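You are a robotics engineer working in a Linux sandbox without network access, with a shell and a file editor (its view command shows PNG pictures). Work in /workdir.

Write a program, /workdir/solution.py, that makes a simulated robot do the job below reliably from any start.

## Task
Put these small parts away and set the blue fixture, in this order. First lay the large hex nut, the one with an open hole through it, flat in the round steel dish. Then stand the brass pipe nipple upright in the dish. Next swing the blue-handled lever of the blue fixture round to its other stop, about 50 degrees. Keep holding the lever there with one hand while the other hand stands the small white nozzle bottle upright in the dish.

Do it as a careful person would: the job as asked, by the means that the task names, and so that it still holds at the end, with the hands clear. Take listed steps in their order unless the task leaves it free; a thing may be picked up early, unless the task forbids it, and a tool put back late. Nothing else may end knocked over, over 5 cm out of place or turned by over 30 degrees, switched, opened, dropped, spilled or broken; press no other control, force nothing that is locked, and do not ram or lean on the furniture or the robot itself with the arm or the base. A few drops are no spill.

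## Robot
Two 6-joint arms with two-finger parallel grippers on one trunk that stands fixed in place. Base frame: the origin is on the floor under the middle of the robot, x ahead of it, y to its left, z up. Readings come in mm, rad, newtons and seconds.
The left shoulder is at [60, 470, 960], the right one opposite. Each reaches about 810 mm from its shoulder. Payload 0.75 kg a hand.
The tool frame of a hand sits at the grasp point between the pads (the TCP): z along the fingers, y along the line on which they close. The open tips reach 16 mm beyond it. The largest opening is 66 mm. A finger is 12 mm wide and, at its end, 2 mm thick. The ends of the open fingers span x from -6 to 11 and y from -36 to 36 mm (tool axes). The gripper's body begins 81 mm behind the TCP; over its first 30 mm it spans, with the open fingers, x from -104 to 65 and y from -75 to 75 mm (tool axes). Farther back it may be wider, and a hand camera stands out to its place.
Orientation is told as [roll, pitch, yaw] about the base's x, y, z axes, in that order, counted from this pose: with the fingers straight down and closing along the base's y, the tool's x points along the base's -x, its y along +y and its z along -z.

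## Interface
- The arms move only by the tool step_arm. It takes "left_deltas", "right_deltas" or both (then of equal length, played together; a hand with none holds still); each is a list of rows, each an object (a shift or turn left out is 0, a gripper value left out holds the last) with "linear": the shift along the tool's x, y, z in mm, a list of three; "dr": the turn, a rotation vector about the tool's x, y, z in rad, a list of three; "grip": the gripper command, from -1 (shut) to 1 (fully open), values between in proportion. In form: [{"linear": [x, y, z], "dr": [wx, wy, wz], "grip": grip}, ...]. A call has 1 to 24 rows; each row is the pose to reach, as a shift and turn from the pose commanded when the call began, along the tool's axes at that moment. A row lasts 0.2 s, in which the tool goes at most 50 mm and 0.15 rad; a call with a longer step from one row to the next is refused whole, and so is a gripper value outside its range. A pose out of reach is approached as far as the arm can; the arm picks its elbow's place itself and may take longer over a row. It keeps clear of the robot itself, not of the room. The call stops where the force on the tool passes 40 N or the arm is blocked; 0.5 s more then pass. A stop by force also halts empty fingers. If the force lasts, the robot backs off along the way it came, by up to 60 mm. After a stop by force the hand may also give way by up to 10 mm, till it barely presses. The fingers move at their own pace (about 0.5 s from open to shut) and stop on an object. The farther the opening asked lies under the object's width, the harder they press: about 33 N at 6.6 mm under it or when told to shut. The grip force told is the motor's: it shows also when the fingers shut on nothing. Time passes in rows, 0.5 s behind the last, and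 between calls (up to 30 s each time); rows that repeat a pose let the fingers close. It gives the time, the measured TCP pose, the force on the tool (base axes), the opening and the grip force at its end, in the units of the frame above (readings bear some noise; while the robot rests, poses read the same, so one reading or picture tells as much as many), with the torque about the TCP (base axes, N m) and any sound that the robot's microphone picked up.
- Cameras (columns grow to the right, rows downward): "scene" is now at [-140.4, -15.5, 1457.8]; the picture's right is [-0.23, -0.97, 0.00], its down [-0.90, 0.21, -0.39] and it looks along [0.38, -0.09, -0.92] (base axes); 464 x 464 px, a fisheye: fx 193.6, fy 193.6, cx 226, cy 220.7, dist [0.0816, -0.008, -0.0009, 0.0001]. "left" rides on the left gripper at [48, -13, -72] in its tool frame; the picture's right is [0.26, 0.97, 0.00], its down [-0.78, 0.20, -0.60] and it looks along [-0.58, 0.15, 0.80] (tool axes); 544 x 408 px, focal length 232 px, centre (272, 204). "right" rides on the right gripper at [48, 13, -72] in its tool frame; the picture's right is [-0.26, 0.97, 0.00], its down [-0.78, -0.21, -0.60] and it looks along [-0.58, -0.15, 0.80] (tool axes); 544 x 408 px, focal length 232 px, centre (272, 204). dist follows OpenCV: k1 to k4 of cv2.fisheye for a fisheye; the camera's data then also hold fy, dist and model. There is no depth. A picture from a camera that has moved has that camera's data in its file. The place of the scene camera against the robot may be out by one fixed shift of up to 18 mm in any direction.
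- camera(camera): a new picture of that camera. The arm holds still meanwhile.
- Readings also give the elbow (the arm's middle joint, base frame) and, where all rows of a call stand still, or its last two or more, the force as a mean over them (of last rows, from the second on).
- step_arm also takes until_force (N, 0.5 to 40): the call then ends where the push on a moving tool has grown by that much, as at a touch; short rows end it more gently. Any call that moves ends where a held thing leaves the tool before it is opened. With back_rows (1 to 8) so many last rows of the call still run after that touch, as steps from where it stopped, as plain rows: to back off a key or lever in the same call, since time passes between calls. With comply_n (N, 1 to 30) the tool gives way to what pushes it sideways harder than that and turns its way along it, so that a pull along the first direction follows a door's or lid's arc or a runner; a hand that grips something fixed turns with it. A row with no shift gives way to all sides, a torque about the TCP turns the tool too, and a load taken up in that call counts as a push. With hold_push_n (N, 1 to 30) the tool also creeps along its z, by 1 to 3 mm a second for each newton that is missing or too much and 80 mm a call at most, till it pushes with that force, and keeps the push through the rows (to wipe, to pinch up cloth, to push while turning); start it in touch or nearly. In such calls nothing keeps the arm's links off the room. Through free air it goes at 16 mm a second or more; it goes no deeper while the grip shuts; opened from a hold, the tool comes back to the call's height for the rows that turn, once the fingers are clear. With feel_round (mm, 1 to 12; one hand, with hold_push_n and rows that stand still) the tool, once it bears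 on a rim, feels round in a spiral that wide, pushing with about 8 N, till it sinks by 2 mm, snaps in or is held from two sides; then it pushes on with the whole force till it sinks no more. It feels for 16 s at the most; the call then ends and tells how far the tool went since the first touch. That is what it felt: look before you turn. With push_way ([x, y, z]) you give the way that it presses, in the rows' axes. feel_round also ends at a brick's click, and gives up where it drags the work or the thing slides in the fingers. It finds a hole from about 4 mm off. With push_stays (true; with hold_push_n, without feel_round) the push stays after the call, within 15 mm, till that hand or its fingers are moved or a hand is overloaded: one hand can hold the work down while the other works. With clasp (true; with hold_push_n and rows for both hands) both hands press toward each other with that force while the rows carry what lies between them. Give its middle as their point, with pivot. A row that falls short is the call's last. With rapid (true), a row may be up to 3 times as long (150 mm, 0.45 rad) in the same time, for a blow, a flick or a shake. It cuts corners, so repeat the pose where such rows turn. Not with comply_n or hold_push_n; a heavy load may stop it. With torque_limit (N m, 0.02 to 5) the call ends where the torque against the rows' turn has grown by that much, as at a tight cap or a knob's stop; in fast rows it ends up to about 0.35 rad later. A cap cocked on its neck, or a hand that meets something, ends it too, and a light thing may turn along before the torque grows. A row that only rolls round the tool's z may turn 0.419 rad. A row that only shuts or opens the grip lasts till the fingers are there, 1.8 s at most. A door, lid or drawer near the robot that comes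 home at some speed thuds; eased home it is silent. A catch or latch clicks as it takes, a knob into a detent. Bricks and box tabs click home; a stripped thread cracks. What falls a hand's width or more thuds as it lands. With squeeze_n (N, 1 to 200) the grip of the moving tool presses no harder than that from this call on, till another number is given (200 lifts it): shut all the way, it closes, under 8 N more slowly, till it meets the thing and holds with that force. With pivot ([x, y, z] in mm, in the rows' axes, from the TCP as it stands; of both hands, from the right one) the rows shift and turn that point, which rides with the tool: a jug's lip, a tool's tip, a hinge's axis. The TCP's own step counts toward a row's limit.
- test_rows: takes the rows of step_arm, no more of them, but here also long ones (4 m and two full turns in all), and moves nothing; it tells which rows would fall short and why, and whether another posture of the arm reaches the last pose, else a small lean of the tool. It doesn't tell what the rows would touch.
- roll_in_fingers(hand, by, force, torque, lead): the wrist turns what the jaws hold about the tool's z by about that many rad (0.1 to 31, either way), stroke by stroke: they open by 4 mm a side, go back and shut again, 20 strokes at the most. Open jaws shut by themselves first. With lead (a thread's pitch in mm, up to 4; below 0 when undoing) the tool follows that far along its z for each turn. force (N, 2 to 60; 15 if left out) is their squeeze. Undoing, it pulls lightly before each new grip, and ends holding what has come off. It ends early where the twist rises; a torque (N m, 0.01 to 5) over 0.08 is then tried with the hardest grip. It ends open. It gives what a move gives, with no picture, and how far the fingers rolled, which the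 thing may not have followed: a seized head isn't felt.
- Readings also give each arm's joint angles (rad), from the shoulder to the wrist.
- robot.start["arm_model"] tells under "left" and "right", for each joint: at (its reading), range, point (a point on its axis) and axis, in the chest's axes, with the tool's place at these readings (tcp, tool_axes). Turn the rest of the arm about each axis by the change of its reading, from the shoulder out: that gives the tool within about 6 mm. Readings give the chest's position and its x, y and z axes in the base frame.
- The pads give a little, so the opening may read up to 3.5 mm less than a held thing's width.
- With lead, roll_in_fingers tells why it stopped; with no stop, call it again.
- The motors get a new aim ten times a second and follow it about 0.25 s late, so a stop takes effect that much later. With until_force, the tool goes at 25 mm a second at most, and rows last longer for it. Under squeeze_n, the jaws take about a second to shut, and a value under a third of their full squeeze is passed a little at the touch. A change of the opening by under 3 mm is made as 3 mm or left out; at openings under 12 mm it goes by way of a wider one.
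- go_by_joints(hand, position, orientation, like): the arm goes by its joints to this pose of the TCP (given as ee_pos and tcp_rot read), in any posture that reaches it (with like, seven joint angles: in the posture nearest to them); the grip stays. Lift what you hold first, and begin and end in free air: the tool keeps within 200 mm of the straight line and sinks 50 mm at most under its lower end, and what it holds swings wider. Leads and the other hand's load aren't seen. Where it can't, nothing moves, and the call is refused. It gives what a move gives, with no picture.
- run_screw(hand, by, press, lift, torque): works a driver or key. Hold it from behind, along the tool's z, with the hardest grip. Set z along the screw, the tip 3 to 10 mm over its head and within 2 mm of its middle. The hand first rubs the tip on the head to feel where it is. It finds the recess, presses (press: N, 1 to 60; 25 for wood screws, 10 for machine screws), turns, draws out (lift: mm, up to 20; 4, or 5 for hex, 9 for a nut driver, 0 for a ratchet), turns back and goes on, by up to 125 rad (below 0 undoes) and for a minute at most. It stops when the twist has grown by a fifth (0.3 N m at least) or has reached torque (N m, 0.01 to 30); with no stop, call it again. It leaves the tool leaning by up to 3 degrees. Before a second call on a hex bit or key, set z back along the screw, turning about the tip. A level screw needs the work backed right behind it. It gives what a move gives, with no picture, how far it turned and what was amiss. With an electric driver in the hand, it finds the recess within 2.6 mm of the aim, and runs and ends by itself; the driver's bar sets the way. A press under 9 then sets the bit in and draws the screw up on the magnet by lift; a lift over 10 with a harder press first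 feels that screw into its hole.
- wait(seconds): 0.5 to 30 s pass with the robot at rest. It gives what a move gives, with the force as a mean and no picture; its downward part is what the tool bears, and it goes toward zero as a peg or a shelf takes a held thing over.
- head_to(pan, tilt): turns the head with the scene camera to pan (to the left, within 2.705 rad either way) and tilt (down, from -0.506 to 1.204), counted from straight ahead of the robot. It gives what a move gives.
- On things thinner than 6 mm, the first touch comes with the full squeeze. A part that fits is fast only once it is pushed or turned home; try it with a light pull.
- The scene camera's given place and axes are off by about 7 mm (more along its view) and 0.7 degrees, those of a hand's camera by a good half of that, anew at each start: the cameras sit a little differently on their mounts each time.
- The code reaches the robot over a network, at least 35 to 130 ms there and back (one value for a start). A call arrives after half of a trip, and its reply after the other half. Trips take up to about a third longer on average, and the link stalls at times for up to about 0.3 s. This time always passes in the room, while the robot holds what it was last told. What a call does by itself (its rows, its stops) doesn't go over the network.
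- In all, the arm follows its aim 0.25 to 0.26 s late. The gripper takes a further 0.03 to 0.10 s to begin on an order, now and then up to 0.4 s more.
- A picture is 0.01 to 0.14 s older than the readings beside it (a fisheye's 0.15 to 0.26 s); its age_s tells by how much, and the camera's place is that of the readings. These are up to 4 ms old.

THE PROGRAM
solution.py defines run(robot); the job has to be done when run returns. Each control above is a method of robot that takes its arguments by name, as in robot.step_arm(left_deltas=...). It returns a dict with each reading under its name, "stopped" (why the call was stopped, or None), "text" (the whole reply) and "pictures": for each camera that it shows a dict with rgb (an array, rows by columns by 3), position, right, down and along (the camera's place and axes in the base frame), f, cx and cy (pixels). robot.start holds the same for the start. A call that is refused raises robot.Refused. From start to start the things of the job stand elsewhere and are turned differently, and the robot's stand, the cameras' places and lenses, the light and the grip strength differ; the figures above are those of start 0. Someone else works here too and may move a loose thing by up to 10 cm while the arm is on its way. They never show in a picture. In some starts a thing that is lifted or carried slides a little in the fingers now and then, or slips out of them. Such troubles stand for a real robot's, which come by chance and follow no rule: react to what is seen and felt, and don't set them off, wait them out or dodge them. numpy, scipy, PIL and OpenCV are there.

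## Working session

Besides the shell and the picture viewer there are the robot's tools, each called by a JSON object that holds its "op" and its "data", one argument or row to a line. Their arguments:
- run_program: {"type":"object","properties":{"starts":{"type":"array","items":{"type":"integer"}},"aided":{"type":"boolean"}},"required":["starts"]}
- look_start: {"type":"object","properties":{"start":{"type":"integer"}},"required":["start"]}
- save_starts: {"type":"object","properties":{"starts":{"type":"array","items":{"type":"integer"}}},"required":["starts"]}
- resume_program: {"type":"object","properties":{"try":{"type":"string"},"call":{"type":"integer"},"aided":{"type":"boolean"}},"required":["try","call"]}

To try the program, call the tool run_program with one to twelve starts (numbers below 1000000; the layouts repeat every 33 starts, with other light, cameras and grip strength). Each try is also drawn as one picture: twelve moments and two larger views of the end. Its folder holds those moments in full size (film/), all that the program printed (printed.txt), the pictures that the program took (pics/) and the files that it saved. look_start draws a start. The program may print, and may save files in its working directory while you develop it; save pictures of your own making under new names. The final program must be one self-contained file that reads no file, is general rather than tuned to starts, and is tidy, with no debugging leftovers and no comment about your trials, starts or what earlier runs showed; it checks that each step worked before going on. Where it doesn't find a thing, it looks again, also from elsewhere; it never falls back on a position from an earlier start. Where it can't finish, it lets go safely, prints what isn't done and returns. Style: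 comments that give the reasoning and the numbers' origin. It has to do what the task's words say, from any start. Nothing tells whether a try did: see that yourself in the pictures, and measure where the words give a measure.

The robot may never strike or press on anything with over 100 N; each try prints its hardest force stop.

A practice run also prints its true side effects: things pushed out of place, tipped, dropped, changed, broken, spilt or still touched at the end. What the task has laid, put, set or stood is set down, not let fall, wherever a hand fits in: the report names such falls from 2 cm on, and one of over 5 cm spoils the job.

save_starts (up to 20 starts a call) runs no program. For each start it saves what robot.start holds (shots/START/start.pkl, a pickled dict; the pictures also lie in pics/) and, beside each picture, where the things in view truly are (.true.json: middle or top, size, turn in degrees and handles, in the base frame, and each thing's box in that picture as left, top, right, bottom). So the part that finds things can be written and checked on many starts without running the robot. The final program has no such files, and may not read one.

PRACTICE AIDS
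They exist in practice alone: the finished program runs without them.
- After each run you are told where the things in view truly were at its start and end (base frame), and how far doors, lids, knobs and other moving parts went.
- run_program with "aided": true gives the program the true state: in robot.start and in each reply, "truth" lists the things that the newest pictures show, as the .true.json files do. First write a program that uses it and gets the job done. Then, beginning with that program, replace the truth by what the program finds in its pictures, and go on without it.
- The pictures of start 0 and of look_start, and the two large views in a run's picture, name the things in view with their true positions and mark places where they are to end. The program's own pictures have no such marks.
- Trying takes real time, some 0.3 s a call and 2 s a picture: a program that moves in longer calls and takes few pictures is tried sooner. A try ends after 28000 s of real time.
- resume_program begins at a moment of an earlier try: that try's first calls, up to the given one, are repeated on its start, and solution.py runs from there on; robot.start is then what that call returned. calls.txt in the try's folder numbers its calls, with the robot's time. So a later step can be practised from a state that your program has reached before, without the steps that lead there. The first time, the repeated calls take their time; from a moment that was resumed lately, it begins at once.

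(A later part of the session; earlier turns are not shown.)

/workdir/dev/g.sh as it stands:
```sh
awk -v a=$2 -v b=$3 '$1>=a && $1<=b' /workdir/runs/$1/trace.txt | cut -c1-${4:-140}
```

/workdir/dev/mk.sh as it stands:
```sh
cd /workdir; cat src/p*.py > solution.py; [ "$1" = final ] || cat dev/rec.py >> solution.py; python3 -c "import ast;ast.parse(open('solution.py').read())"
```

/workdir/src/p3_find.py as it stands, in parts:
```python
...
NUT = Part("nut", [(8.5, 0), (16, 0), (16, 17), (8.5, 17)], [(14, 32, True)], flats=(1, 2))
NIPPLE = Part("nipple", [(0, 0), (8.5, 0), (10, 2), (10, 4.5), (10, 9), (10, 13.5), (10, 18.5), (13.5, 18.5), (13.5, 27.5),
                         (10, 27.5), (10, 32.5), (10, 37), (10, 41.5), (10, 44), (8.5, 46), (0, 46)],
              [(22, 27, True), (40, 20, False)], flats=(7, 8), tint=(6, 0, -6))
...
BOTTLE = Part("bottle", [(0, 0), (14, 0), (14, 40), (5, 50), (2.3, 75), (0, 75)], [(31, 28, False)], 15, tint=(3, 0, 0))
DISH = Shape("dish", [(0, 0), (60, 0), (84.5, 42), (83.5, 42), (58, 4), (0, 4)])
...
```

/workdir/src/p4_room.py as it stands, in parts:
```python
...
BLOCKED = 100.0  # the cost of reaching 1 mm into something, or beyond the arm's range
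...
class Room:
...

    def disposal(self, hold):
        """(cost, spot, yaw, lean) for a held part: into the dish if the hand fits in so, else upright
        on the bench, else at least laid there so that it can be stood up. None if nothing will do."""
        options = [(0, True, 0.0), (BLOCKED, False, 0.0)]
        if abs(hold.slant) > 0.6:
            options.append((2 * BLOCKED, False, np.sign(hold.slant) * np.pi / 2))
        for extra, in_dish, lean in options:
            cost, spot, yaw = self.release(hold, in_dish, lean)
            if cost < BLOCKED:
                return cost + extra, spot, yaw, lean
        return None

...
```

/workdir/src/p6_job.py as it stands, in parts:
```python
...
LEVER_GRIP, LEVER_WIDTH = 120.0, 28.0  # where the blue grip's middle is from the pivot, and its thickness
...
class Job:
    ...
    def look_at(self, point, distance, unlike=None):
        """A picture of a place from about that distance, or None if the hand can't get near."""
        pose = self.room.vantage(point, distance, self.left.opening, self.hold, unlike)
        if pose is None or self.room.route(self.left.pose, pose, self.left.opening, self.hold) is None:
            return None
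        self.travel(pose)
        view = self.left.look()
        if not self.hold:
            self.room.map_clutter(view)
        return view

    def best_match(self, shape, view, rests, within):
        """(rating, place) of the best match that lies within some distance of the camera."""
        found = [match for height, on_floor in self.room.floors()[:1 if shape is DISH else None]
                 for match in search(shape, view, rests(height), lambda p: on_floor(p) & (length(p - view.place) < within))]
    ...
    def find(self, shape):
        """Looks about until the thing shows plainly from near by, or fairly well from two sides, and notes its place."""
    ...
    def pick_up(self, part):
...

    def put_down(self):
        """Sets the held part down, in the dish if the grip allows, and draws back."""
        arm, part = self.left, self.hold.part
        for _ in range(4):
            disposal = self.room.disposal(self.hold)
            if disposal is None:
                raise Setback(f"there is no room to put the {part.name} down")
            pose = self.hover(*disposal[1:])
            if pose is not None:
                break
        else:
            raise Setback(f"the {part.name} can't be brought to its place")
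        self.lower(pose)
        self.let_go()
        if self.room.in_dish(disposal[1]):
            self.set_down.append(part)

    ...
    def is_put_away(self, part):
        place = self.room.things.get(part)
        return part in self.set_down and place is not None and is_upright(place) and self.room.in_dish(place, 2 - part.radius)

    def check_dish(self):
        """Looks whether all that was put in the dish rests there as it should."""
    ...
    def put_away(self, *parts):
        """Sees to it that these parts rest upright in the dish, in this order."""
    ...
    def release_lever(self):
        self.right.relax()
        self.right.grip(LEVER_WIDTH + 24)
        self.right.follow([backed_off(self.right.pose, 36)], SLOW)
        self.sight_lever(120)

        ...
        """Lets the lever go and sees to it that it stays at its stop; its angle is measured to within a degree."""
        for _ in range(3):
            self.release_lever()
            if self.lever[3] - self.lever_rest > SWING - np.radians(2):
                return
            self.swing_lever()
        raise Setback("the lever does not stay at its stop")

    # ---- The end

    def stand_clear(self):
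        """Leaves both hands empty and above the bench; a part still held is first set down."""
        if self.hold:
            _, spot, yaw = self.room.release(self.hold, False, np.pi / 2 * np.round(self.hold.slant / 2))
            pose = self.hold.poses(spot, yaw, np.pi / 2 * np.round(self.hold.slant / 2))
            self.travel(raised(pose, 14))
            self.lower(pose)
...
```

```bash
cd /workdir; python3 - <<'E'
def sub(f,a,b):
    s=open(f).read(); assert s.count(a)==1,(f,a,s.count(a)); open(f,'w').write(s.replace(a,b))
P3,P4,P5,P6='src/p3_find.py','src/p4_room.py','src/p5_arm.py','src/p6_job.py'
sub(P4,"""    def disposal(self, hold):
        \"\"\"(cost, spot, yaw, lean) for a held part: into the dish if the hand fits in so, else upright
        on the bench, else at least laid there so that it can be stood up. None if nothing will do.\"\"\"
        options = [(0, True, 0.0), (BLOCKED, False, 0.0)]
""","""    def disposal(self, hold, use_dish=True):
        \"\"\"(cost, spot, yaw, lean) for a held part: into the dish if the hand fits in so, else upright
        on the bench, else at least laid there so that it can be stood up. None if nothing will do.\"\"\"
        options = [(0, True, 0.0)] * use_dish + [(BLOCKED, False, 0.0)]
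""")
sub(P6,"""    def put_down(self):""","""    def put_down(self, use_dish=True):""")
sub(P6,"self.room.disposal(self.hold)","self.room.disposal(self.hold, use_dish)")
sub(P6,"""                if not self.hold:
                    part = next(part for part in parts if not self.is_put_away(part))
                    self.find(part)
                    self.pick_up(part)
                self.put_down()
                self.check_dish()
""","""                if DISH not in self.room.things:
                    self.find(DISH)
                left_over = [part for part in parts if not self.is_put_away(part)]
                if left_over and not self.hold:
                    self.find(left_over[0])
                    self.pick_up(left_over[0])
                if self.hold:
                    self.put_down()
                self.check_dish()
""")
s=open(P6).read()
a=s.index("    # ---- The end")
s=s[:a]+'''    # ---- Giving up

    def free_left_hand(self):
        if self.hold:
            self.put_down(use_dish=False)

    def free_right_hand(self):
        if self.right.opening < LEVER_WIDTH + 5:
            self.release_lever()


def run(robot):
    job = Job(robot)
    steps = [("finding the things", job.survey),
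             ("laying the nut in the dish", lambda: job.put_away(NUT)),
             ("standing the nipple in the dish", lambda: job.put_away(NUT, NIPPLE)),
             ("swinging the lever", job.swing_lever),
             ("standing the bottle in the dish", lambda: job.put_away(NUT, NIPPLE, BOTTLE)),
             ("leaving the lever at its stop", job.leave_lever)]
    for number, (_, step) in enumerate(steps):
        try:
            step()
        except (Setback, robot.Refused) as trouble:
            print(f"Stopped: {trouble}. Not done: {', '.join(name for name, _ in steps[number:])}.")
            break
    else:
        print("The nut, the nipple and the bottle are in the dish, and the lever is at its other stop.")
    for free in (job.free_left_hand, job.free_right_hand):
        try:
            free()
        except (Setback, robot.Refused) as trouble:
            print(f"While letting go: {trouble}.")
'''
open(P6,'w').write(s)
E
sh dev/mk.sh; python3 -c "import solution"
```

```text
(no output)
```

{"op": "run_program", "data": {
  "starts": [46,47,48,49,50,51,52,53],
  "aided": true
}}

```text
start 46: the program ran to its end; ended at 527 s after 253 calls; force stops 0; side effects: far nipple tipped; picture: runs/017_start46/film.png
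truly, at the start (base frame, mm): heavy hex nut middle [543.0, 348.0, 888.0], turned 27.0 degrees; steel sorting dish middle [377.0, 177.0, 901.0], turned 6.0 degrees; brass pipe nipple middle [797.0, 445.0, 903.0], turned -109.0 degrees; blue holding fixture swing arm middle [527.0, -308.0, 896.0], turned to 0.0 degrees (shut 0.0, open 50.0); thread lock bottle middle [340.0, -50.0, 1002.0], turned 90.0 degrees; hammer middle [565.0, 130.0, 896.0], turned 94.0 degrees
truly, at the end (base frame, mm): heavy hex nut middle [407.0, 185.0, 892.0], turned 36.0 degrees; steel sorting dish middle [377.0, 177.0, 901.0], turned 6.0 degrees; brass pipe nipple middle [531.0, 453.0, 893.0], turned 179.0 degrees; blue holding fixture swing arm middle [527.0, -308.0, 896.0], turned to 0.0 degrees (shut 0.0, open 50.0); thread lock bottle middle [340.0, -50.0, 1002.0], turned 90.0 degrees; hammer middle [565.0, 130.0, 896.0], turned 94.0 degrees
truly, parts that move: blue holding fixture swing arm turns from 0 (shut) to 50 (open) degrees: 0 at the start, 0 to 0 on the way, 0 at the end; impact driver trigger slides from 0 (shut) to 6 (open) mm: -0 at the start, -0 to -0 on the way, -0 at the end; impact driver socket turns from 0 (shut) to 360 (open) degrees: 0 at the start, 0 to 0 on the way, 0 at the end; impact driver battery catch turns from 0 (shut) to 12 (open) degrees: -0 at the start, -0 to -0 on the way, -0 at the end
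SETBACK 37 the nut is not where it was
DROP ('nipple', 0.5) [604.3 351.4 1047.6 | -2 1 35]
SETBACK 84 the nipple slipped out of the fingers
SETBACK 253 the nipple slipped out of the fingers
Stopped: the nipple slipped out of the fingers. Not done: standing the nipple in the dish, swinging the lever, standing the bottle in the dish, leaving the lever at its stop.
cpu 152 calls 254 t 526.4

start 47: the program ran to its end; ended at 262 s after 150 calls; force stops 0; side effects: none; picture: runs/017_start47/film.png
truly, at the start (base frame, mm): heavy hex nut middle [540.0, 458.0, 888.0], turned -51.0 degrees; steel sorting dish middle [360.0, 310.0, 901.0], turned 160.0 degrees; brass pipe nipple middle [708.0, 492.0, 903.0], turned 87.0 degrees; blue holding fixture swing arm middle [527.0, -358.0, 896.0], turned to 0.0 degrees (shut 0.0, open 50.0); thread lock bottle middle [340.0, -100.0, 1002.0], turned 90.0 degrees; hammer middle [565.0, 80.0, 896.0], turned 94.0 degrees
truly, at the end (base frame, mm): heavy hex nut middle [384.0, 326.0, 892.0], turned -54.0 degrees; steel sorting dish middle [360.0, 310.0, 901.0], turned 160.0 degrees; brass pipe nipple middle [362.0, 277.0, 907.0], turned 59.0 degrees; blue holding fixture swing arm middle [553.0, -297.0, 896.0], turned to 50.0 degrees (shut 0.0, open 50.0); thread lock bottle middle [334.0, 323.0, 921.0], turned 157.0 degrees; hammer middle [565.0, 80.0, 896.0], turned 94.0 degrees; impact driver middle [604.0, 601.0, 1031.0], turned -22.0 degrees; battery pack middle [613.0, 597.0, 901.0], turned -22.0 degrees; small combination spanner middle [820.0, 1.0, 899.0], turned 110.0 degrees; impact driver socket middle [681.0, 570.0, 1105.0], turned to 0.0 degrees (shut 0.0, open 360.0)
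truly, parts that move: blue holding fixture swing arm turns from 0 (shut) to 50 (open) degrees: 0 at the start, 0 to 50 on the way, 50 at the end; impact driver trigger slides from 0 (shut) to 6 (open) mm: -0 at the start, -0 to -0 on the way, -0 at the end; impact driver socket turns from 0 (shut) to 360 (open) degrees: 0 at the start, 0 to 0 on the way, 0 at the end; impact driver battery catch turns from 0 (shut) to 12 (open) degrees: -0 at the start, -0 to -0 on the way, -0 at the end
DROP ('nut', 0.4) [515.5 425.7 965.5 | 8 -0 30]
SETBACK 47 the nut slipped out of the fingers
The nut, the nipple and the bottle are in the dish, and the lever is at its other stop.
cpu 43 calls 151 t 261.9

start 48: the program ran to its end; ended at 248 s after 148 calls; force stops 0; side effects: none; picture: runs/017_start48/film.png
truly, at the start (base frame, mm): heavy hex nut middle [604.0, 381.0, 888.0], turned 5.0 degrees; steel sorting dish middle [441.0, 264.0, 901.0], turned 118.0 degrees; brass pipe nipple middle [725.0, 456.0, 903.0], turned -55.0 degrees; blue holding fixture swing arm middle [528.0, -458.0, 896.0], turned to 0.0 degrees (shut 0.0, open 50.0); thread lock bottle middle [340.0, -200.0, 1002.0], turned 90.0 degrees; hammer middle [565.0, -20.0, 896.0], turned 94.0 degrees
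truly, at the end (base frame, mm): heavy hex nut middle [464.0, 280.0, 892.0], turned 6.0 degrees; steel sorting dish middle [439.0, 266.0, 901.0], turned 120.0 degrees; brass pipe nipple middle [442.0, 229.0, 907.0], turned -106.0 degrees; blue holding fixture swing arm middle [554.0, -397.0, 896.0], turned to 50.0 degrees (shut 0.0, open 50.0); thread lock bottle middle [413.0, 283.0, 921.0], turned 54.0 degrees; hammer middle [565.0, -20.0, 896.0], turned 94.0 degrees; impact driver middle [604.0, 501.0, 1031.0], turned -22.0 degrees; battery pack middle [613.0, 497.0, 901.0], turned -22.0 degrees; small combination spanner middle [820.0, -99.0, 899.0], turned 110.0 degrees
truly, parts that move: blue holding fixture swing arm turns from 0 (shut) to 50 (open) degrees: 0 at the start, 0 to 50 on the way, 50 at the end; impact driver socket turns from 0 (shut) to 360 (open) degrees: 0 at the start, 0 to 0 on the way, 0 at the end; impact driver trigger slides from 0 (shut) to 6 (open) mm: -0 at the start, -0 to -0 on the way, -0 at the end; impact driver battery catch turns from 0 (shut) to 12 (open) degrees: -0 at the start, -0 to -0 on the way, -0 at the end
DROP ('nipple', 0.5) [592.2 340.3 959.4 | 38 -1 -78]
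SETBACK 72 the nipple slipped out of the fingers
The nut, the nipple and the bottle are in the dish, and the lever is at its other stop.
cpu 45 calls 149 t 248.2

start 49: the program ran to its end; ended at 260 s after 117 calls; force stops 0; side effects: far nipple tipped; picture: runs/017_start49/film.png
truly, at the start (base frame, mm): heavy hex nut middle [657.0, 206.0, 888.0], turned -177.0 degrees; steel sorting dish middle [456.0, 269.0, 901.0], turned -69.0 degrees; brass pipe nipple middle [733.0, 391.0, 903.0], turned -27.0 degrees; blue holding fixture swing arm middle [528.0, -458.0, 896.0], turned to 0.0 degrees (shut 0.0, open 50.0); thread lock bottle middle [340.0, -200.0, 1002.0], turned 90.0 degrees; impact driver middle [604.0, 501.0, 1031.0], turned -22.0 degrees; gearbox housing middle [577.0, 917.0, 1226.0], turned 90.0 degrees; battery pack middle [613.0, 497.0, 901.0], turned -22.0 degrees; hammer middle [565.0, -20.0, 896.0], turned 94.0 degrees; impact driver socket middle [681.0, 470.0, 1105.0], turned to 0.0 degrees (shut 0.0, open 360.0)
truly, at the end (base frame, mm): heavy hex nut middle [485.0, 287.0, 892.0], turned -162.0 degrees; steel sorting dish middle [456.0, 269.0, 901.0], turned -69.0 degrees; brass pipe nipple middle [735.0, 341.0, 893.0], turned 35.0 degrees; blue holding fixture swing arm middle [528.0, -458.0, 896.0], turned to 0.0 degrees (shut 0.0, open 50.0); thread lock bottle middle [340.0, -200.0, 1002.0], turned 90.0 degrees; pipe plug middle [654.0, 391.0, 894.0], turned -10.0 degrees; hammer middle [565.0, -20.0, 896.0], turned 94.0 degrees; impact driver battery catch middle [672.0, 474.0, 904.0], turned to -0.0 degrees (shut 0.0, open 12.0); impact driver trigger middle [634.0, 489.0, 1053.0], slid to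 -0.0 (shut 0.0, open 6.0); impact driver socket middle [681.0, 470.0, 1105.0], turned to 0.0 degrees (shut 0.0, open 360.0); impact driver middle [604.0, 501.0, 1031.0], turned -22.0 degrees; battery pack middle [613.0, 497.0, 901.0], turned -22.0 degrees; small combination spanner middle [820.0, -99.0, 899.0], turned 110.0 degrees; stubby screwdriver middle [920.0, -20.0, 912.0], turned 100.0 degrees; build record pad middle [870.0, -100.0, 888.0], turned 98.0 degrees
truly, parts that move: blue holding fixture swing arm turns from 0 (shut) to 50 (open) degrees: 0 at the start, 0 to 0 on the way, 0 at the end; impact driver socket turns from 0 (shut) to 360 (open) degrees: 0 at the start, 0 to 0 on the way, 0 at the end; impact driver trigger slides from 0 (shut) to 6 (open) mm: -0 at the start, -0 to -0 on the way, -0 at the end; impact driver battery catch turns from 0 (shut) to 12 (open) degrees: -0 at the start, -0 to -0 on the way, -0 at the end
STOP 70 stopped in row 5 (left hand): the held thing left the tool; the comman
DROP ('nipple', 0.25) [691.2 390.8 963.3 | 20 -0 -12]
SETBACK 74 the nipple slipped out of the fingers
SETBACK 80 the hand can't get at the nipple
SETBACK 86 the hand can't get at the nipple
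SETBACK 93 the hand can't get at the nipple
SETBACK 100 the hand can't get at the nipple
SETBACK 107 the hand can't get at the nipple
SETBACK 114 the hand can't get at the nipple
SETBACK 117 the hand can't get at the nipple
Stopped: the hand can't get at the nipple. Not done: standing the nipple in the dish, swinging the lever, standing the bottle in the dish, leaving the lever at its stop.
cpu 93 calls 118 t 260.0

start 50: the program ran to its end; ended at 298 s after 168 calls; force stops 0; side effects: none; picture: runs/017_start50/film.png
truly, at the start (base frame, mm): heavy hex nut middle [728.0, 369.0, 888.0], turned 23.0 degrees; steel sorting dish middle [419.0, 373.0, 901.0], turned -1.0 degrees; brass pipe nipple middle [809.0, 433.0, 903.0], turned 99.0 degrees; blue holding fixture swing arm middle [527.0, -358.0, 896.0], turned to 0.0 degrees (shut 0.0, open 50.0); thread lock bottle middle [340.0, -100.0, 1002.0], turned 90.0 degrees; hammer middle [565.0, 80.0, 896.0], turned 94.0 degrees
truly, at the end (base frame, mm): heavy hex nut middle [445.0, 397.0, 892.0], turned 45.0 degrees; steel sorting dish middle [419.0, 373.0, 901.0], turned -1.0 degrees; brass pipe nipple middle [427.0, 342.0, 907.0], turned 99.0 degrees; blue holding fixture swing arm middle [553.0, -297.0, 896.0], turned to 50.0 degrees (shut 0.0, open 50.0); thread lock bottle middle [389.0, 380.0, 921.0], turned 103.0 degrees; hammer middle [565.0, 80.0, 896.0], turned 94.0 degrees; impact driver middle [604.0, 601.0, 1031.0], turned -22.0 degrees; pipe plug middle [654.0, 491.0, 894.0], turned -10.0 degrees; impact driver trigger middle [634.0, 589.0, 1053.0], slid to -0.0 (shut 0.0, open 6.0); battery pack middle [613.0, 597.0, 901.0], turned -22.0 degrees; impact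 driver socket middle [681.0, 570.0, 1105.0], turned to 0.0 degrees (shut 0.0, open 360.0); small combination spanner middle [820.0, 1.0, 899.0], turned 110.0 degrees
truly, parts that move: blue holding fixture swing arm turns from 0 (shut) to 50 (open) degrees: 0 at the start, 0 to 50 on the way, 50 at the end; impact driver trigger slides from 0 (shut) to 6 (open) mm: -0 at the start, -0 to -0 on the way, -0 at the end; impact driver socket turns from 0 (shut) to 360 (open) degrees: 0 at the start, 0 to 0 on the way, 0 at the end; impact driver battery catch turns from 0 (shut) to 12 (open) degrees: -0 at the start, -0 to -0 on the way, -0 at the end
STOP 69 stopped in row 7 (left hand): the held thing left the tool; the comman
SETBACK 70 the nipple slipped out of the fingers
DROP ('bottle', 0.5) [357.3 133.3 1013.8 | -28 0 68]
SETBACK 133 the bottle slipped out of the fingers
The nut, the nipple and the bottle are in the dish, and the lever is at its other stop.
cpu 61 calls 169 t 297.7

start 51: the program ran to its end; ended at 445 s after 229 calls; force stops 0; side effects: far nipple tipped; picture: runs/017_start51/film.png
truly, at the start (base frame, mm): heavy hex nut middle [605.0, 490.0, 888.0], turned 116.0 degrees; steel sorting dish middle [370.0, 336.0, 901.0], turned -159.0 degrees; blue holding fixture swing arm middle [527.0, -308.0, 896.0], turned to 0.0 degrees (shut 0.0, open 50.0); thread lock bottle middle [340.0, -50.0, 1002.0], turned 90.0 degrees; hammer middle [565.0, 130.0, 896.0], turned 94.0 degrees
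truly, at the end (base frame, mm): heavy hex nut middle [395.0, 355.0, 892.0], turned 108.0 degrees; steel sorting dish middle [370.0, 336.0, 901.0], turned -159.0 degrees; brass pipe nipple middle [533.0, 504.0, 893.0], turned 6.0 degrees; blue holding fixture swing arm middle [527.0, -308.0, 896.0], turned to 0.0 degrees (shut 0.0, open 50.0); thread lock bottle middle [340.0, -50.0, 1002.0], turned 90.0 degrees; hammer middle [565.0, 130.0, 896.0], turned 94.0 degrees; impact driver middle [604.0, 651.0, 1031.0], turned -22.0 degrees; battery pack middle [613.0, 647.0, 901.0], turned -22.0 degrees
truly, parts that move: blue holding fixture swing arm turns from 0 (shut) to 50 (open) degrees: 0 at the start, 0 to 0 on the way, 0 at the end; impact driver socket turns from 0 (shut) to 360 (open) degrees: 0 at the start, 0 to 0 on the way, 0 at the end; impact driver trigger slides from 0 (shut) to 6 (open) mm: -0 at the start, -0 to -0 on the way, -0 at the end; impact driver battery catch turns from 0 (shut) to 12 (open) degrees: -0 at the start, -0 to -0 on the way, -0 at the end
SETBACK 62 the nipple is not where it was
DROP ('nipple', 0.5) [551.6 439.8 1009.2 | 27 0 -28]
SETBACK 82 the nipple slipped out of the fingers
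SETBACK 229 the nipple slipped out of the fingers
Stopped: the nipple slipped out of the fingers. Not done: standing the nipple in the dish, swinging the lever, standing the bottle in the dish, leaving the lever at its stop.
cpu 124 calls 230 t 445.3

start 52: the program ran to its end; ended at 245 s after 147 calls; force stops 0; side effects: none; picture: runs/017_start52/film.png
truly, at the start (base frame, mm): steel sorting dish middle [368.0, 111.0, 901.0], turned 1.0 degrees; brass pipe nipple middle [712.0, 400.0, 903.0], turned -94.0 degrees; blue holding fixture swing arm middle [527.0, -408.0, 896.0], turned to 0.0 degrees (shut 0.0, open 50.0); thread lock bottle middle [340.0, -150.0, 1002.0], turned 90.0 degrees; impact driver middle [604.0, 551.0, 1031.0], turned -22.0 degrees; battery pack middle [613.0, 547.0, 901.0], turned -22.0 degrees; impact driver socket middle [681.0, 520.0, 1105.0], turned to 0.0 degrees (shut 0.0, open 360.0); gearbox housing middle [577.0, 967.0, 1226.0], turned 90.0 degrees
truly, at the end (base frame, mm): heavy hex nut middle [406.0, 118.0, 892.0], turned -61.0 degrees; steel sorting dish middle [368.0, 111.0, 901.0], turned 1.0 degrees; brass pipe nipple middle [359.0, 83.0, 907.0], turned -173.0 degrees; blue holding fixture swing arm middle [553.0, -347.0, 896.0], turned to 50.0 degrees (shut 0.0, open 50.0); thread lock bottle middle [354.0, 128.0, 921.0], turned 77.0 degrees; hammer middle [565.0, 30.0, 896.0], turned 94.0 degrees; small combination spanner middle [820.0, -49.0, 899.0], turned 110.0 degrees
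truly, parts that move: blue holding fixture swing arm turns from 0 (shut) to 50 (open) degrees: 0 at the start, 0 to 50 on the way, 50 at the end; impact driver socket turns from 0 (shut) to 360 (open) degrees: 0 at the start, 0 to 0 on the way, 0 at the end; impact driver trigger slides from 0 (shut) to 6 (open) mm: -0 at the start, -0 to -0 on the way, -0 at the end; impact driver battery catch turns from 0 (shut) to 12 (open) degrees: -0 at the start, -0 to -0 on the way, -0 at the end
DROP ('nipple', 0.25) [604.8 350.8 1005.9 | 9 0 -30]
SETBACK 73 the nipple slipped out of the fingers
The nut, the nipple and the bottle are in the dish, and the lever is at its other stop.
cpu 45 calls 148 t 244.6

start 53: the program ran to its end; ended at 311 s after 149 calls; force stops 0; side effects: glue tipped; glue was dropped, not set down; thread lock bottle was let fall 11 cm into its place; picture: runs/017_start53/film.png
truly, at the start (base frame, mm): heavy hex nut middle [697.0, 437.0, 888.0], turned 114.0 degrees; steel sorting dish middle [370.0, 396.0, 901.0], turned 65.0 degrees; brass pipe nipple middle [624.0, 455.0, 903.0], turned 77.0 degrees; blue holding fixture swing arm middle [528.0, -308.0, 896.0], turned to 0.0 degrees (shut 0.0, open 50.0); thread lock bottle middle [340.0, -50.0, 1002.0], turned 90.0 degrees; impact driver middle [604.0, 651.0, 1031.0], turned -22.0 degrees
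truly, at the end (base frame, mm): heavy hex nut middle [392.0, 420.0, 892.0], turned 141.0 degrees; steel sorting dish middle [370.0, 396.0, 901.0], turned 65.0 degrees; brass pipe nipple middle [380.0, 366.0, 907.0], turned 71.0 degrees; blue holding fixture swing arm middle [553.0, -247.0, 896.0], turned to 50.0 degrees (shut 0.0, open 50.0); thread lock bottle middle [414.0, 152.0, 894.0], turned 76.0 degrees; hammer middle [565.0, 130.0, 896.0], turned 94.0 degrees; small combination spanner middle [820.0, 51.0, 899.0], turned 110.0 degrees
truly, parts that move: blue holding fixture swing arm turns from 0 (shut) to 50 (open) degrees: 0 at the start, 0 to 50 on the way, 50 at the end; impact driver socket turns from 0 (shut) to 360 (open) degrees: 0 at the start, 0 to 0 on the way, 0 at the end; impact driver trigger slides from 0 (shut) to 6 (open) mm: -0 at the start, -0 to -0 on the way, -0 at the end; impact driver battery catch turns from 0 (shut) to 12 (open) degrees: -0 at the start, -0 to -0 on the way, -0 at the end
DROP ('bottle', 0.5) [334.7 171.2 1016.2 | -37 -1 61]
SETBACK 116 the bottle slipped out of the fingers
SETBACK 122 the hand can't get at the bottle
SETBACK 126 the hand can't get at the bottle
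SETBACK 130 the hand can't get at the bottle
SETBACK 134 the hand can't get at the bottle
SETBACK 138 the hand can't get at the bottle
SETBACK 142 the hand can't get at the bottle
SETBACK 144 the hand can't get at the bottle
Stopped: the hand can't get at the bottle. Not done: standing the bottle in the dish, leaving the lever at its stop.
cpu 115 calls 150 t 311.2
```

```bash
cd /workdir; sh dev/g.sh 017_start46 84 170 150 | grep  "grip left 0\|SETB\|match.*lying\|GRASP\|find\|HOVER\|  hold" | head -24; echo;  sh dev/g.sh 017_start51 82 140 150 | grep  "grip left 0\|SETB\|GRASP\|find\|HOVER" | head -9; echo; sh dev/g.sh 017_start49 74 86 150 | grep  "SETB\|match\|GRASP\|find"; echo; sh dev/g.sh 017_start53 116 123 150 | grep  "SETB\|match\|GRASP\|find"
```

```text
84 t156   grip left 0 -> 0.0 23.9
84 t156 SETBACK the nipple slipped out of the fingers
88 t163   match nipple lying 0.54 [713.4 303.8 896.7 | 25 90 0] true [718.0, 307.0, 893.0] y113.0 t90 
90 t174   find nipple 0.43/0.64 [716.6 302.8 894.4 | 23 90 0] d [ 3.2 -1.1 -2.2] true [718.0, 307.0, 893.0] y113.0 t90 
90 t174 GRASP nipple ('[713.1 301.3 902.6 | 23 49]', 27, 'cost 13.5', 'disp 15.4')
99 t188   grip left 0 -> 30.0 32.6
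101 t189   hold [3.5 0.3 8.6] slant 140.1 tilt 48.4
104 t196   hold [ 4.  -0.2  7.5] slant 139.2 tilt 50.1
106 t199   hold [ 4.  -0.2  7.5] slant 139.2 tilt 49.0
106 t199 HOVER [529.7 446.9 902.3 | 88 49] cost 8.4
118 t222   match nipple lying 0.57 [531.8 451.3 894.3 | 87 90 0] true [532.0, 454.0, 893.0] y177.0 t90 
118 t222 GRASP nipple ('[531.6 447.5 902.5 | 87 49]', 27, 'cost 7.8', 'disp 15.1')
126 t249   grip left 0 -> 30.0 32.9
128 t251   hold [4.3 0.5 5.1] slant 139.1 tilt 48.6
130 t253   hold [4.3 0.5 5.1] slant 139.1 tilt 49.3
132 t255   hold [4.3 0.5 5.1] slant 139.1 tilt 48.5
132 t255 HOVER [530.4 449.0 901.0 | 88 49] cost 13.6
145 t279   match nipple lying 0.59 [532.4 451.9 894.9 | 84 90 0] true [533.0, 455.0, 893.0] y177.0 t90 
145 t279 GRASP nipple ('[532.0 447.8 902.8 | 84 52]', 27, 'cost 8.2', 'disp 12.6')
155 t314   grip left 0 -> 30.0 32.9
157 t315   hold [4.  0.4 7.2] slant 142.0 tilt 51.5
159 t317   hold [4.  0.4 7.2] slant 142.0 tilt 52.0
161 t320   hold [4.  0.4 7.2] slant 142.0 tilt 52.0
161 t320 HOVER [530.3 446.8 902.0 | 88 52] cost 11.5

82 t146   grip left 0 -> 0.0 25.2
82 t146 SETBACK the nipple slipped out of the fingers
88 t161   find nipple 0.32/0.47 [611.3 484.4 894.4 | 26 89 0] d [ 1.3  1.  -0.2] true [611.0, 483.0, 893.0] y-66.0 t90 
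88 t161 GRASP nipple ('[607.6 482.5 902.3 | 26 52]', 27, 'cost 10.7', 'disp 10.9')
96 t178   grip left 0 -> 29.7 33.0
103 t189 HOVER [501.3 506.6 904.3 | 95 50] cost 4.0
117 t222   find nipple 0.40/0.60 [502.8 502.9 894.9 | 99 87 0] d [-0.1 -1.  -0.9] true [504.0, 503.0, 893.0] y5.0 t90 
117 t222 GRASP nipple ('[503.4 499.2 903.1 | 99 49]', 27, 'cost 6.3', 'disp 14.4')
125 t240   grip left 0 -> 29.7 33.3

74 t143 SETBACK the nipple slipped out of the fingers
78 t148   match nipple upright 0.19 [713.6 360.4 902.3 | 0 0 -4] true [735.0, 341.0, 893.0] y35.0 t90 
78 t148   match nipple lying 0.47 [736.2 354.8 892.5 | 125 90 0] true [735.0, 341.0, 893.0] y35.0 t90 
80 t157   find nipple 0.31/0.46 [735.6 355.0 893.3 | 124 92 0] d [-0.6  0.3  0.8] true [735.0, 341.0, 893.0] y35.0 t90 
80 t157 GRASP nipple None
80 t157 SETBACK the hand can't get at the nipple
84 t165   match nipple upright 0.26 [736.1 346.7 903.4 | 0 0 -16] true [735.0, 341.0, 893.0] y35.0 t90 
84 t165   match nipple lying 0.45 [736.4 355.0 893.0 | 127 90 0] true [735.0, 341.0, 893.0] y35.0 t90 
86 t174   find nipple 0.28/0.42 [735.8 355.9 893.3 | 128 90 0] d [-0.6  0.8  0.3] true [735.0, 341.0, 893.0] y35.0 t90 
86 t174 GRASP nipple None
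86 t174 SETBACK the hand can't get at the nipple

116 t201 SETBACK the bottle slipped out of the fingers
120 t206   match bottle upright 0.33 [406.7 -4.5 1003.3 | 0 0 0] true [414.0, 152.0, 894.0] y76.0 t90 
120 t206   match bottle lying 1.16 [409.0 154.4 895.9 | 347 90 0] true [414.0, 152.0, 894.0] y76.0 t90 
122 t220   find bottle 0.75/1.13 [409.6 154.1 895.9 | 347 90 0] d [ 0.6 -0.3 -0.1] true [414.0, 152.0, 894.0] y76.0 t90 
122 t220 GRASP bottle None
122 t220 SETBACK the hand can't get at the bottle
```

```bash
cd /workdir; ls; wc -l src/*.py dev/*; cat dev/mk.sh; cat dev/rec.py
```

```text
dev
mont.py
pics
runs
shots
solution.py
src
start0
summ.py
v
      101 src/p1_kin.py
      260 src/p2_cal.py
      245 src/p3_find.py
      326 src/p4_room.py
      128 src/p5_arm.py
      490 src/p6_job.py
       12 dev/a1.py
       12 dev/a2.py
       17 dev/a3.py
       12 dev/a4.py
       31 dev/a5.py
       27 dev/a6.py
        9 dev/a7.py
       10 dev/a8.py
       32 dev/an.py
        7 dev/b1.py
       11 dev/b2.py
        7 dev/b3.py
       13 dev/b4.py
       18 dev/b5.py
       20 dev/b6.py
       44 dev/b7.py
       65 dev/b8.py
       27 dev/b9.py
       21 dev/c1.py
       13 dev/c2.py
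        9 dev/c3.py
       41 dev/c4.py
       20 dev/c5.py
    91405 dev/cache_007_start18.pkl
    90702 dev/cache_007_start23.pkl
    93002 dev/cache_007_start8.pkl
       22 dev/cand_011_start1.pkl
        7 dev/cand_011_start3.pkl
       14 dev/cand_011_start5.pkl
        7 dev/cand_012_start13.pkl
        8 dev/cand_012_start14.pkl
       10 dev/cand_012_start2.pkl
       10 dev/cand_012_start4.pkl
       11 dev/cand_012_start6.pkl
        7 dev/cand_012_start8.pkl
       62 dev/cand_013_start12.pkl
       10 dev/cand_013_start15.pkl
        7 dev/cand_013_start16.pkl
       22 dev/cand_013_start17.pkl
       14 dev/cand_013_start18.pkl
       11 dev/cand_013_start25.pkl
        4 dev/cand_013_start28.pkl
       11 dev/cand_013_start31.pkl
        5 dev/d1.py
       26 dev/d2.py
       20 dev/d3.py
        9 dev/d4.py
       15 dev/d5.py
       31 dev/d6.py
       11 dev/d7.py
       21 dev/e1.py
       34 dev/e2.py
       16 dev/e3.py
       50 dev/e4.py
       15 dev/e5.py
       16 dev/f1.py
       13 dev/f2.py
       13 dev/f3.py
       78 dev/feat0.pkl
       50 dev/feat1.pkl
       66 dev/fing.py
        1 dev/g.sh
        9 dev/g1.py
       11 dev/h1.py
       22 dev/h2.py
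       27 dev/kin.py
       15 dev/lay.py
       65 dev/ld.py
       44 dev/lib0.py
        1 dev/mk.sh
       86 dev/rec.py
       27 dev/s1.py
       20 dev/s2.py
       60 dev/sfm.py
       11 dev/t1.py
   278262 total
cd /workdir; cat src/p*.py > solution.py; [ "$1" = final ] || cat dev/rec.py >> solution.py; python3 -c "import ast;ast.parse(open('solution.py').read())"


# ---- development only: records every call
import pickle as _pickle, time as _time, traceback as _tb
np.set_printoptions(precision=1, suppress=True, linewidth=200)
class _Rec:
    def __init__(s,robot):
        s._r=robot; s.start=robot.start; s.Refused=robot.Refused; s.log=[('start',None,s._cl(robot.start))]; s.truth={}; s.t=0; s.txt=open('trace.txt','w')
        s._t(robot.start)
    def _t(s,r):
        for t in r.get('truth') or []: s.truth[t['name'].split()[-1]]=t
        s.t=r.get('t',s.t)
    def _cl(s,r):
        o={k:v for k,v in dict(r).items() if k!='pictures'}
        o['pictures']={c:dict(p) for c,p in (r.get('pictures') or {}).items()}
        return o
    def say(s,*a): print('%d t%.0f'%(len(s.log)-1,s.t),*a,file=s.txt,flush=True)
    def __getattr__(s,n):
        f=getattr(s._r,n)
        def g(**k):
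            r=f(**k); s.log.append((n,k,s._cl(r))); s._t(r)
            if r.get('stopped'): s.say('STOP',r['stopped'][:150]); print('STOP',len(s.log)-1,r['stopped'][:70])
            if r.get('sound'): s.say('SOUND',r['sound'])
            return r
        return g
def _pl(p): return '-' if p is None else '[%.1f %.1f %.1f | '%tuple(p[:3])+' '.join('%.0f'%np.degrees(a) for a in p[3:])+']'
def _tr(shape):
    t=REC.truth.get(shape.name if shape.name!='lever' else 'arm')
    return 'true %s y%s t%s %s'%(t['centre'],t.get('yaw',''),t.get('tilt',''),t.get('now','')) if t else ''
def _wrap(owner,name,after):
    f=owner[name] if isinstance(owner,dict) else getattr(owner,name)
    def g(*a,**k):
        r=f(*a,**k); after(r,*a,**k); return r
    if isinstance(owner,dict): owner[name]=g
    else: setattr(owner,name,g)
import sys as _sys
_refine=refine
def refine(shape,views,place,spread):
    r=_refine(shape,views,place,spread); who=_sys._getframe(1).f_code.co_name
    if who not in('search','find_lever'):
        a,b=fit_at(shape,views[-1],r),rating_at(shape,views[-1],r)
        REC.say(' ',who,shape.name,'%.2f/%.2f'%(a,b),_pl(r),'d',(r-place)[:3],_tr(shape)); REC.fits.append((len(REC.log)-1,shape.name,r,max(a,b),views[-1].place,views[-1].axes))
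    return r
def _bm(r,job,shape,view,rests,within):
    if within<800:
        REC.say('  match',shape.name,rests.__name__,'%.2f'%r[0],_pl(r[1]),_tr(shape))
        if r[1] is not None: REC.fits.append((len(REC.log)-1,shape.name,r[1],r[0],view.place,view.axes))
_wrap(Job,'best_match',_bm)
_wrap(Job,'look_at',lambda r,j,p,*d:REC.say('look_at',p[:3],_pl(j.left.pose) if r else None))
_wrap(Job,'survey',lambda r,j:REC.say('SURVEY',*[(a.side,a.calibration.unknowns[:6]*57.3,round(a.calibration.level,1),a.calibration.mount-a.calibration.nominal_place,[len(m[1]) for m in a.calibration.matches]) for a in(j.left,j.right)]))
_wrap(globals(),'find_driver',lambda r,*a:r[0]>.3 and REC.say('  driver','%.2f'%r[0],_pl(r[1])))
_wrap(Room,'grasp',lambda r,room,part,place,o:REC.say('GRASP',part.name,r and(_pl(r[0]),r[1].width,'cost %.1f'%room.cost(r[0][None],o,ignore=part)[0],'disp %.1f'%room.disposal(r[1])[0])))
_wrap(Arm,'settle',lambda r,a,p,*k:REC.say('  settle',a.side,r,(a.pose-p)[:3]@tool_axes(p),'lead',a.lead*1000))
_wrap(Arm,'grip',lambda r,a,o,*k:REC.say('  grip',a.side,'%.0f'%o,'->',a.opening,REC.log[-1][2][a.side+'_gripper_force']))
_wrap(Arm,'push',lambda r,a,p:REC.say('  push',(a.pose-p[0])[:3],_pl(a.pose),REC.log[-1][2][a.side+'_force']))
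_wrap(Job,'move',lambda r,j,way,step:REC.say('  move',_pl(way[-1]),'err',(j.left.pose-way[-1])[:3],'w',j.left.opening))
_wrap(Job,'measure_hold',lambda r,j,v:REC.say('  hold',j.hold.offset,'slant %.1f'%np.degrees(j.hold.slant),'tilt %.1f'%np.degrees(j.left.pose[4])))
_wrap(Job,'hover',lambda r,j,*a:REC.say('HOVER',_pl(r),r is not None and 'cost %.1f'%j.room.cost(r[None],j.hold.release_opening)[0]))
_wrap(Job,'swing_lever',lambda r,j:REC.say('SWUNG %.1f'%np.degrees(j.lever[3]-j.lever_rest)))
_wrap(globals(),'find_lever',lambda r,*a:REC.say('  lever %.2f'%r[0],_pl(r[1])))
_wrap(Job,'sight_lever',lambda r,j,d:REC.say('PIVOT',j.pivot,'%.1f'%np.degrees(j.lever[3]),_tr(LEVER)))
SAB=[('bottle',.25),('bottle',.5),('nipple',.25),('nipple',1.0),('nipple',.5),('bottle',.35),('nut',.4),('nipple',.85)]
_travel=Job.travel
def _sab(j,goal):
    s=SAB and SAB[int(abs(sum(REC.start['left_ee_pos'])+3*sum(REC.start['right_ee_pos']))*10)%len(SAB)]
    if s and j.hold and j.hold.part.name==s[0]:
        SAB.clear()
        path=spread_out([j.left.pose,*j.room.route(j.left.pose,goal,j.left.opening,j.hold)],CARRY)
        j.left.follow(path[1:max(2,int(len(path)*s[1]))],CARRY)
        REC.say('DROP at',_pl(j.hold.place(j.left.pose))); print('DROP',s,_pl(j.hold.place(j.left.pose)))
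        j.left.grip(j.hold.width+8); j.left.grip(0)
        j.move([j.left.pose],SLOW)
    _travel(j,goal)
Job.travel=_sab
_si=Setback.__init__
def _sb(s,*a): _si(s,*a); REC.say('SETBACK',*a); print('SETBACK',len(REC.log)-1,*a)
Setback.__init__=_sb
_run=run
def run(robot):
    global REC
    REC=_Rec(robot); REC.fits=[]; t0=_time.process_time()
    try: _run(REC)
    except Exception: print(_tb.format_exc()[-1200:])
    finally:
        print('cpu %.0f'%(_time.process_time()-t0),'calls',len(REC.log),'t',REC.t)
        _pickle.dump(REC.log,open('log.pkl','wb')); _pickle.dump(REC.fits,open('fits.pkl','wb')); REC.txt.close()
```

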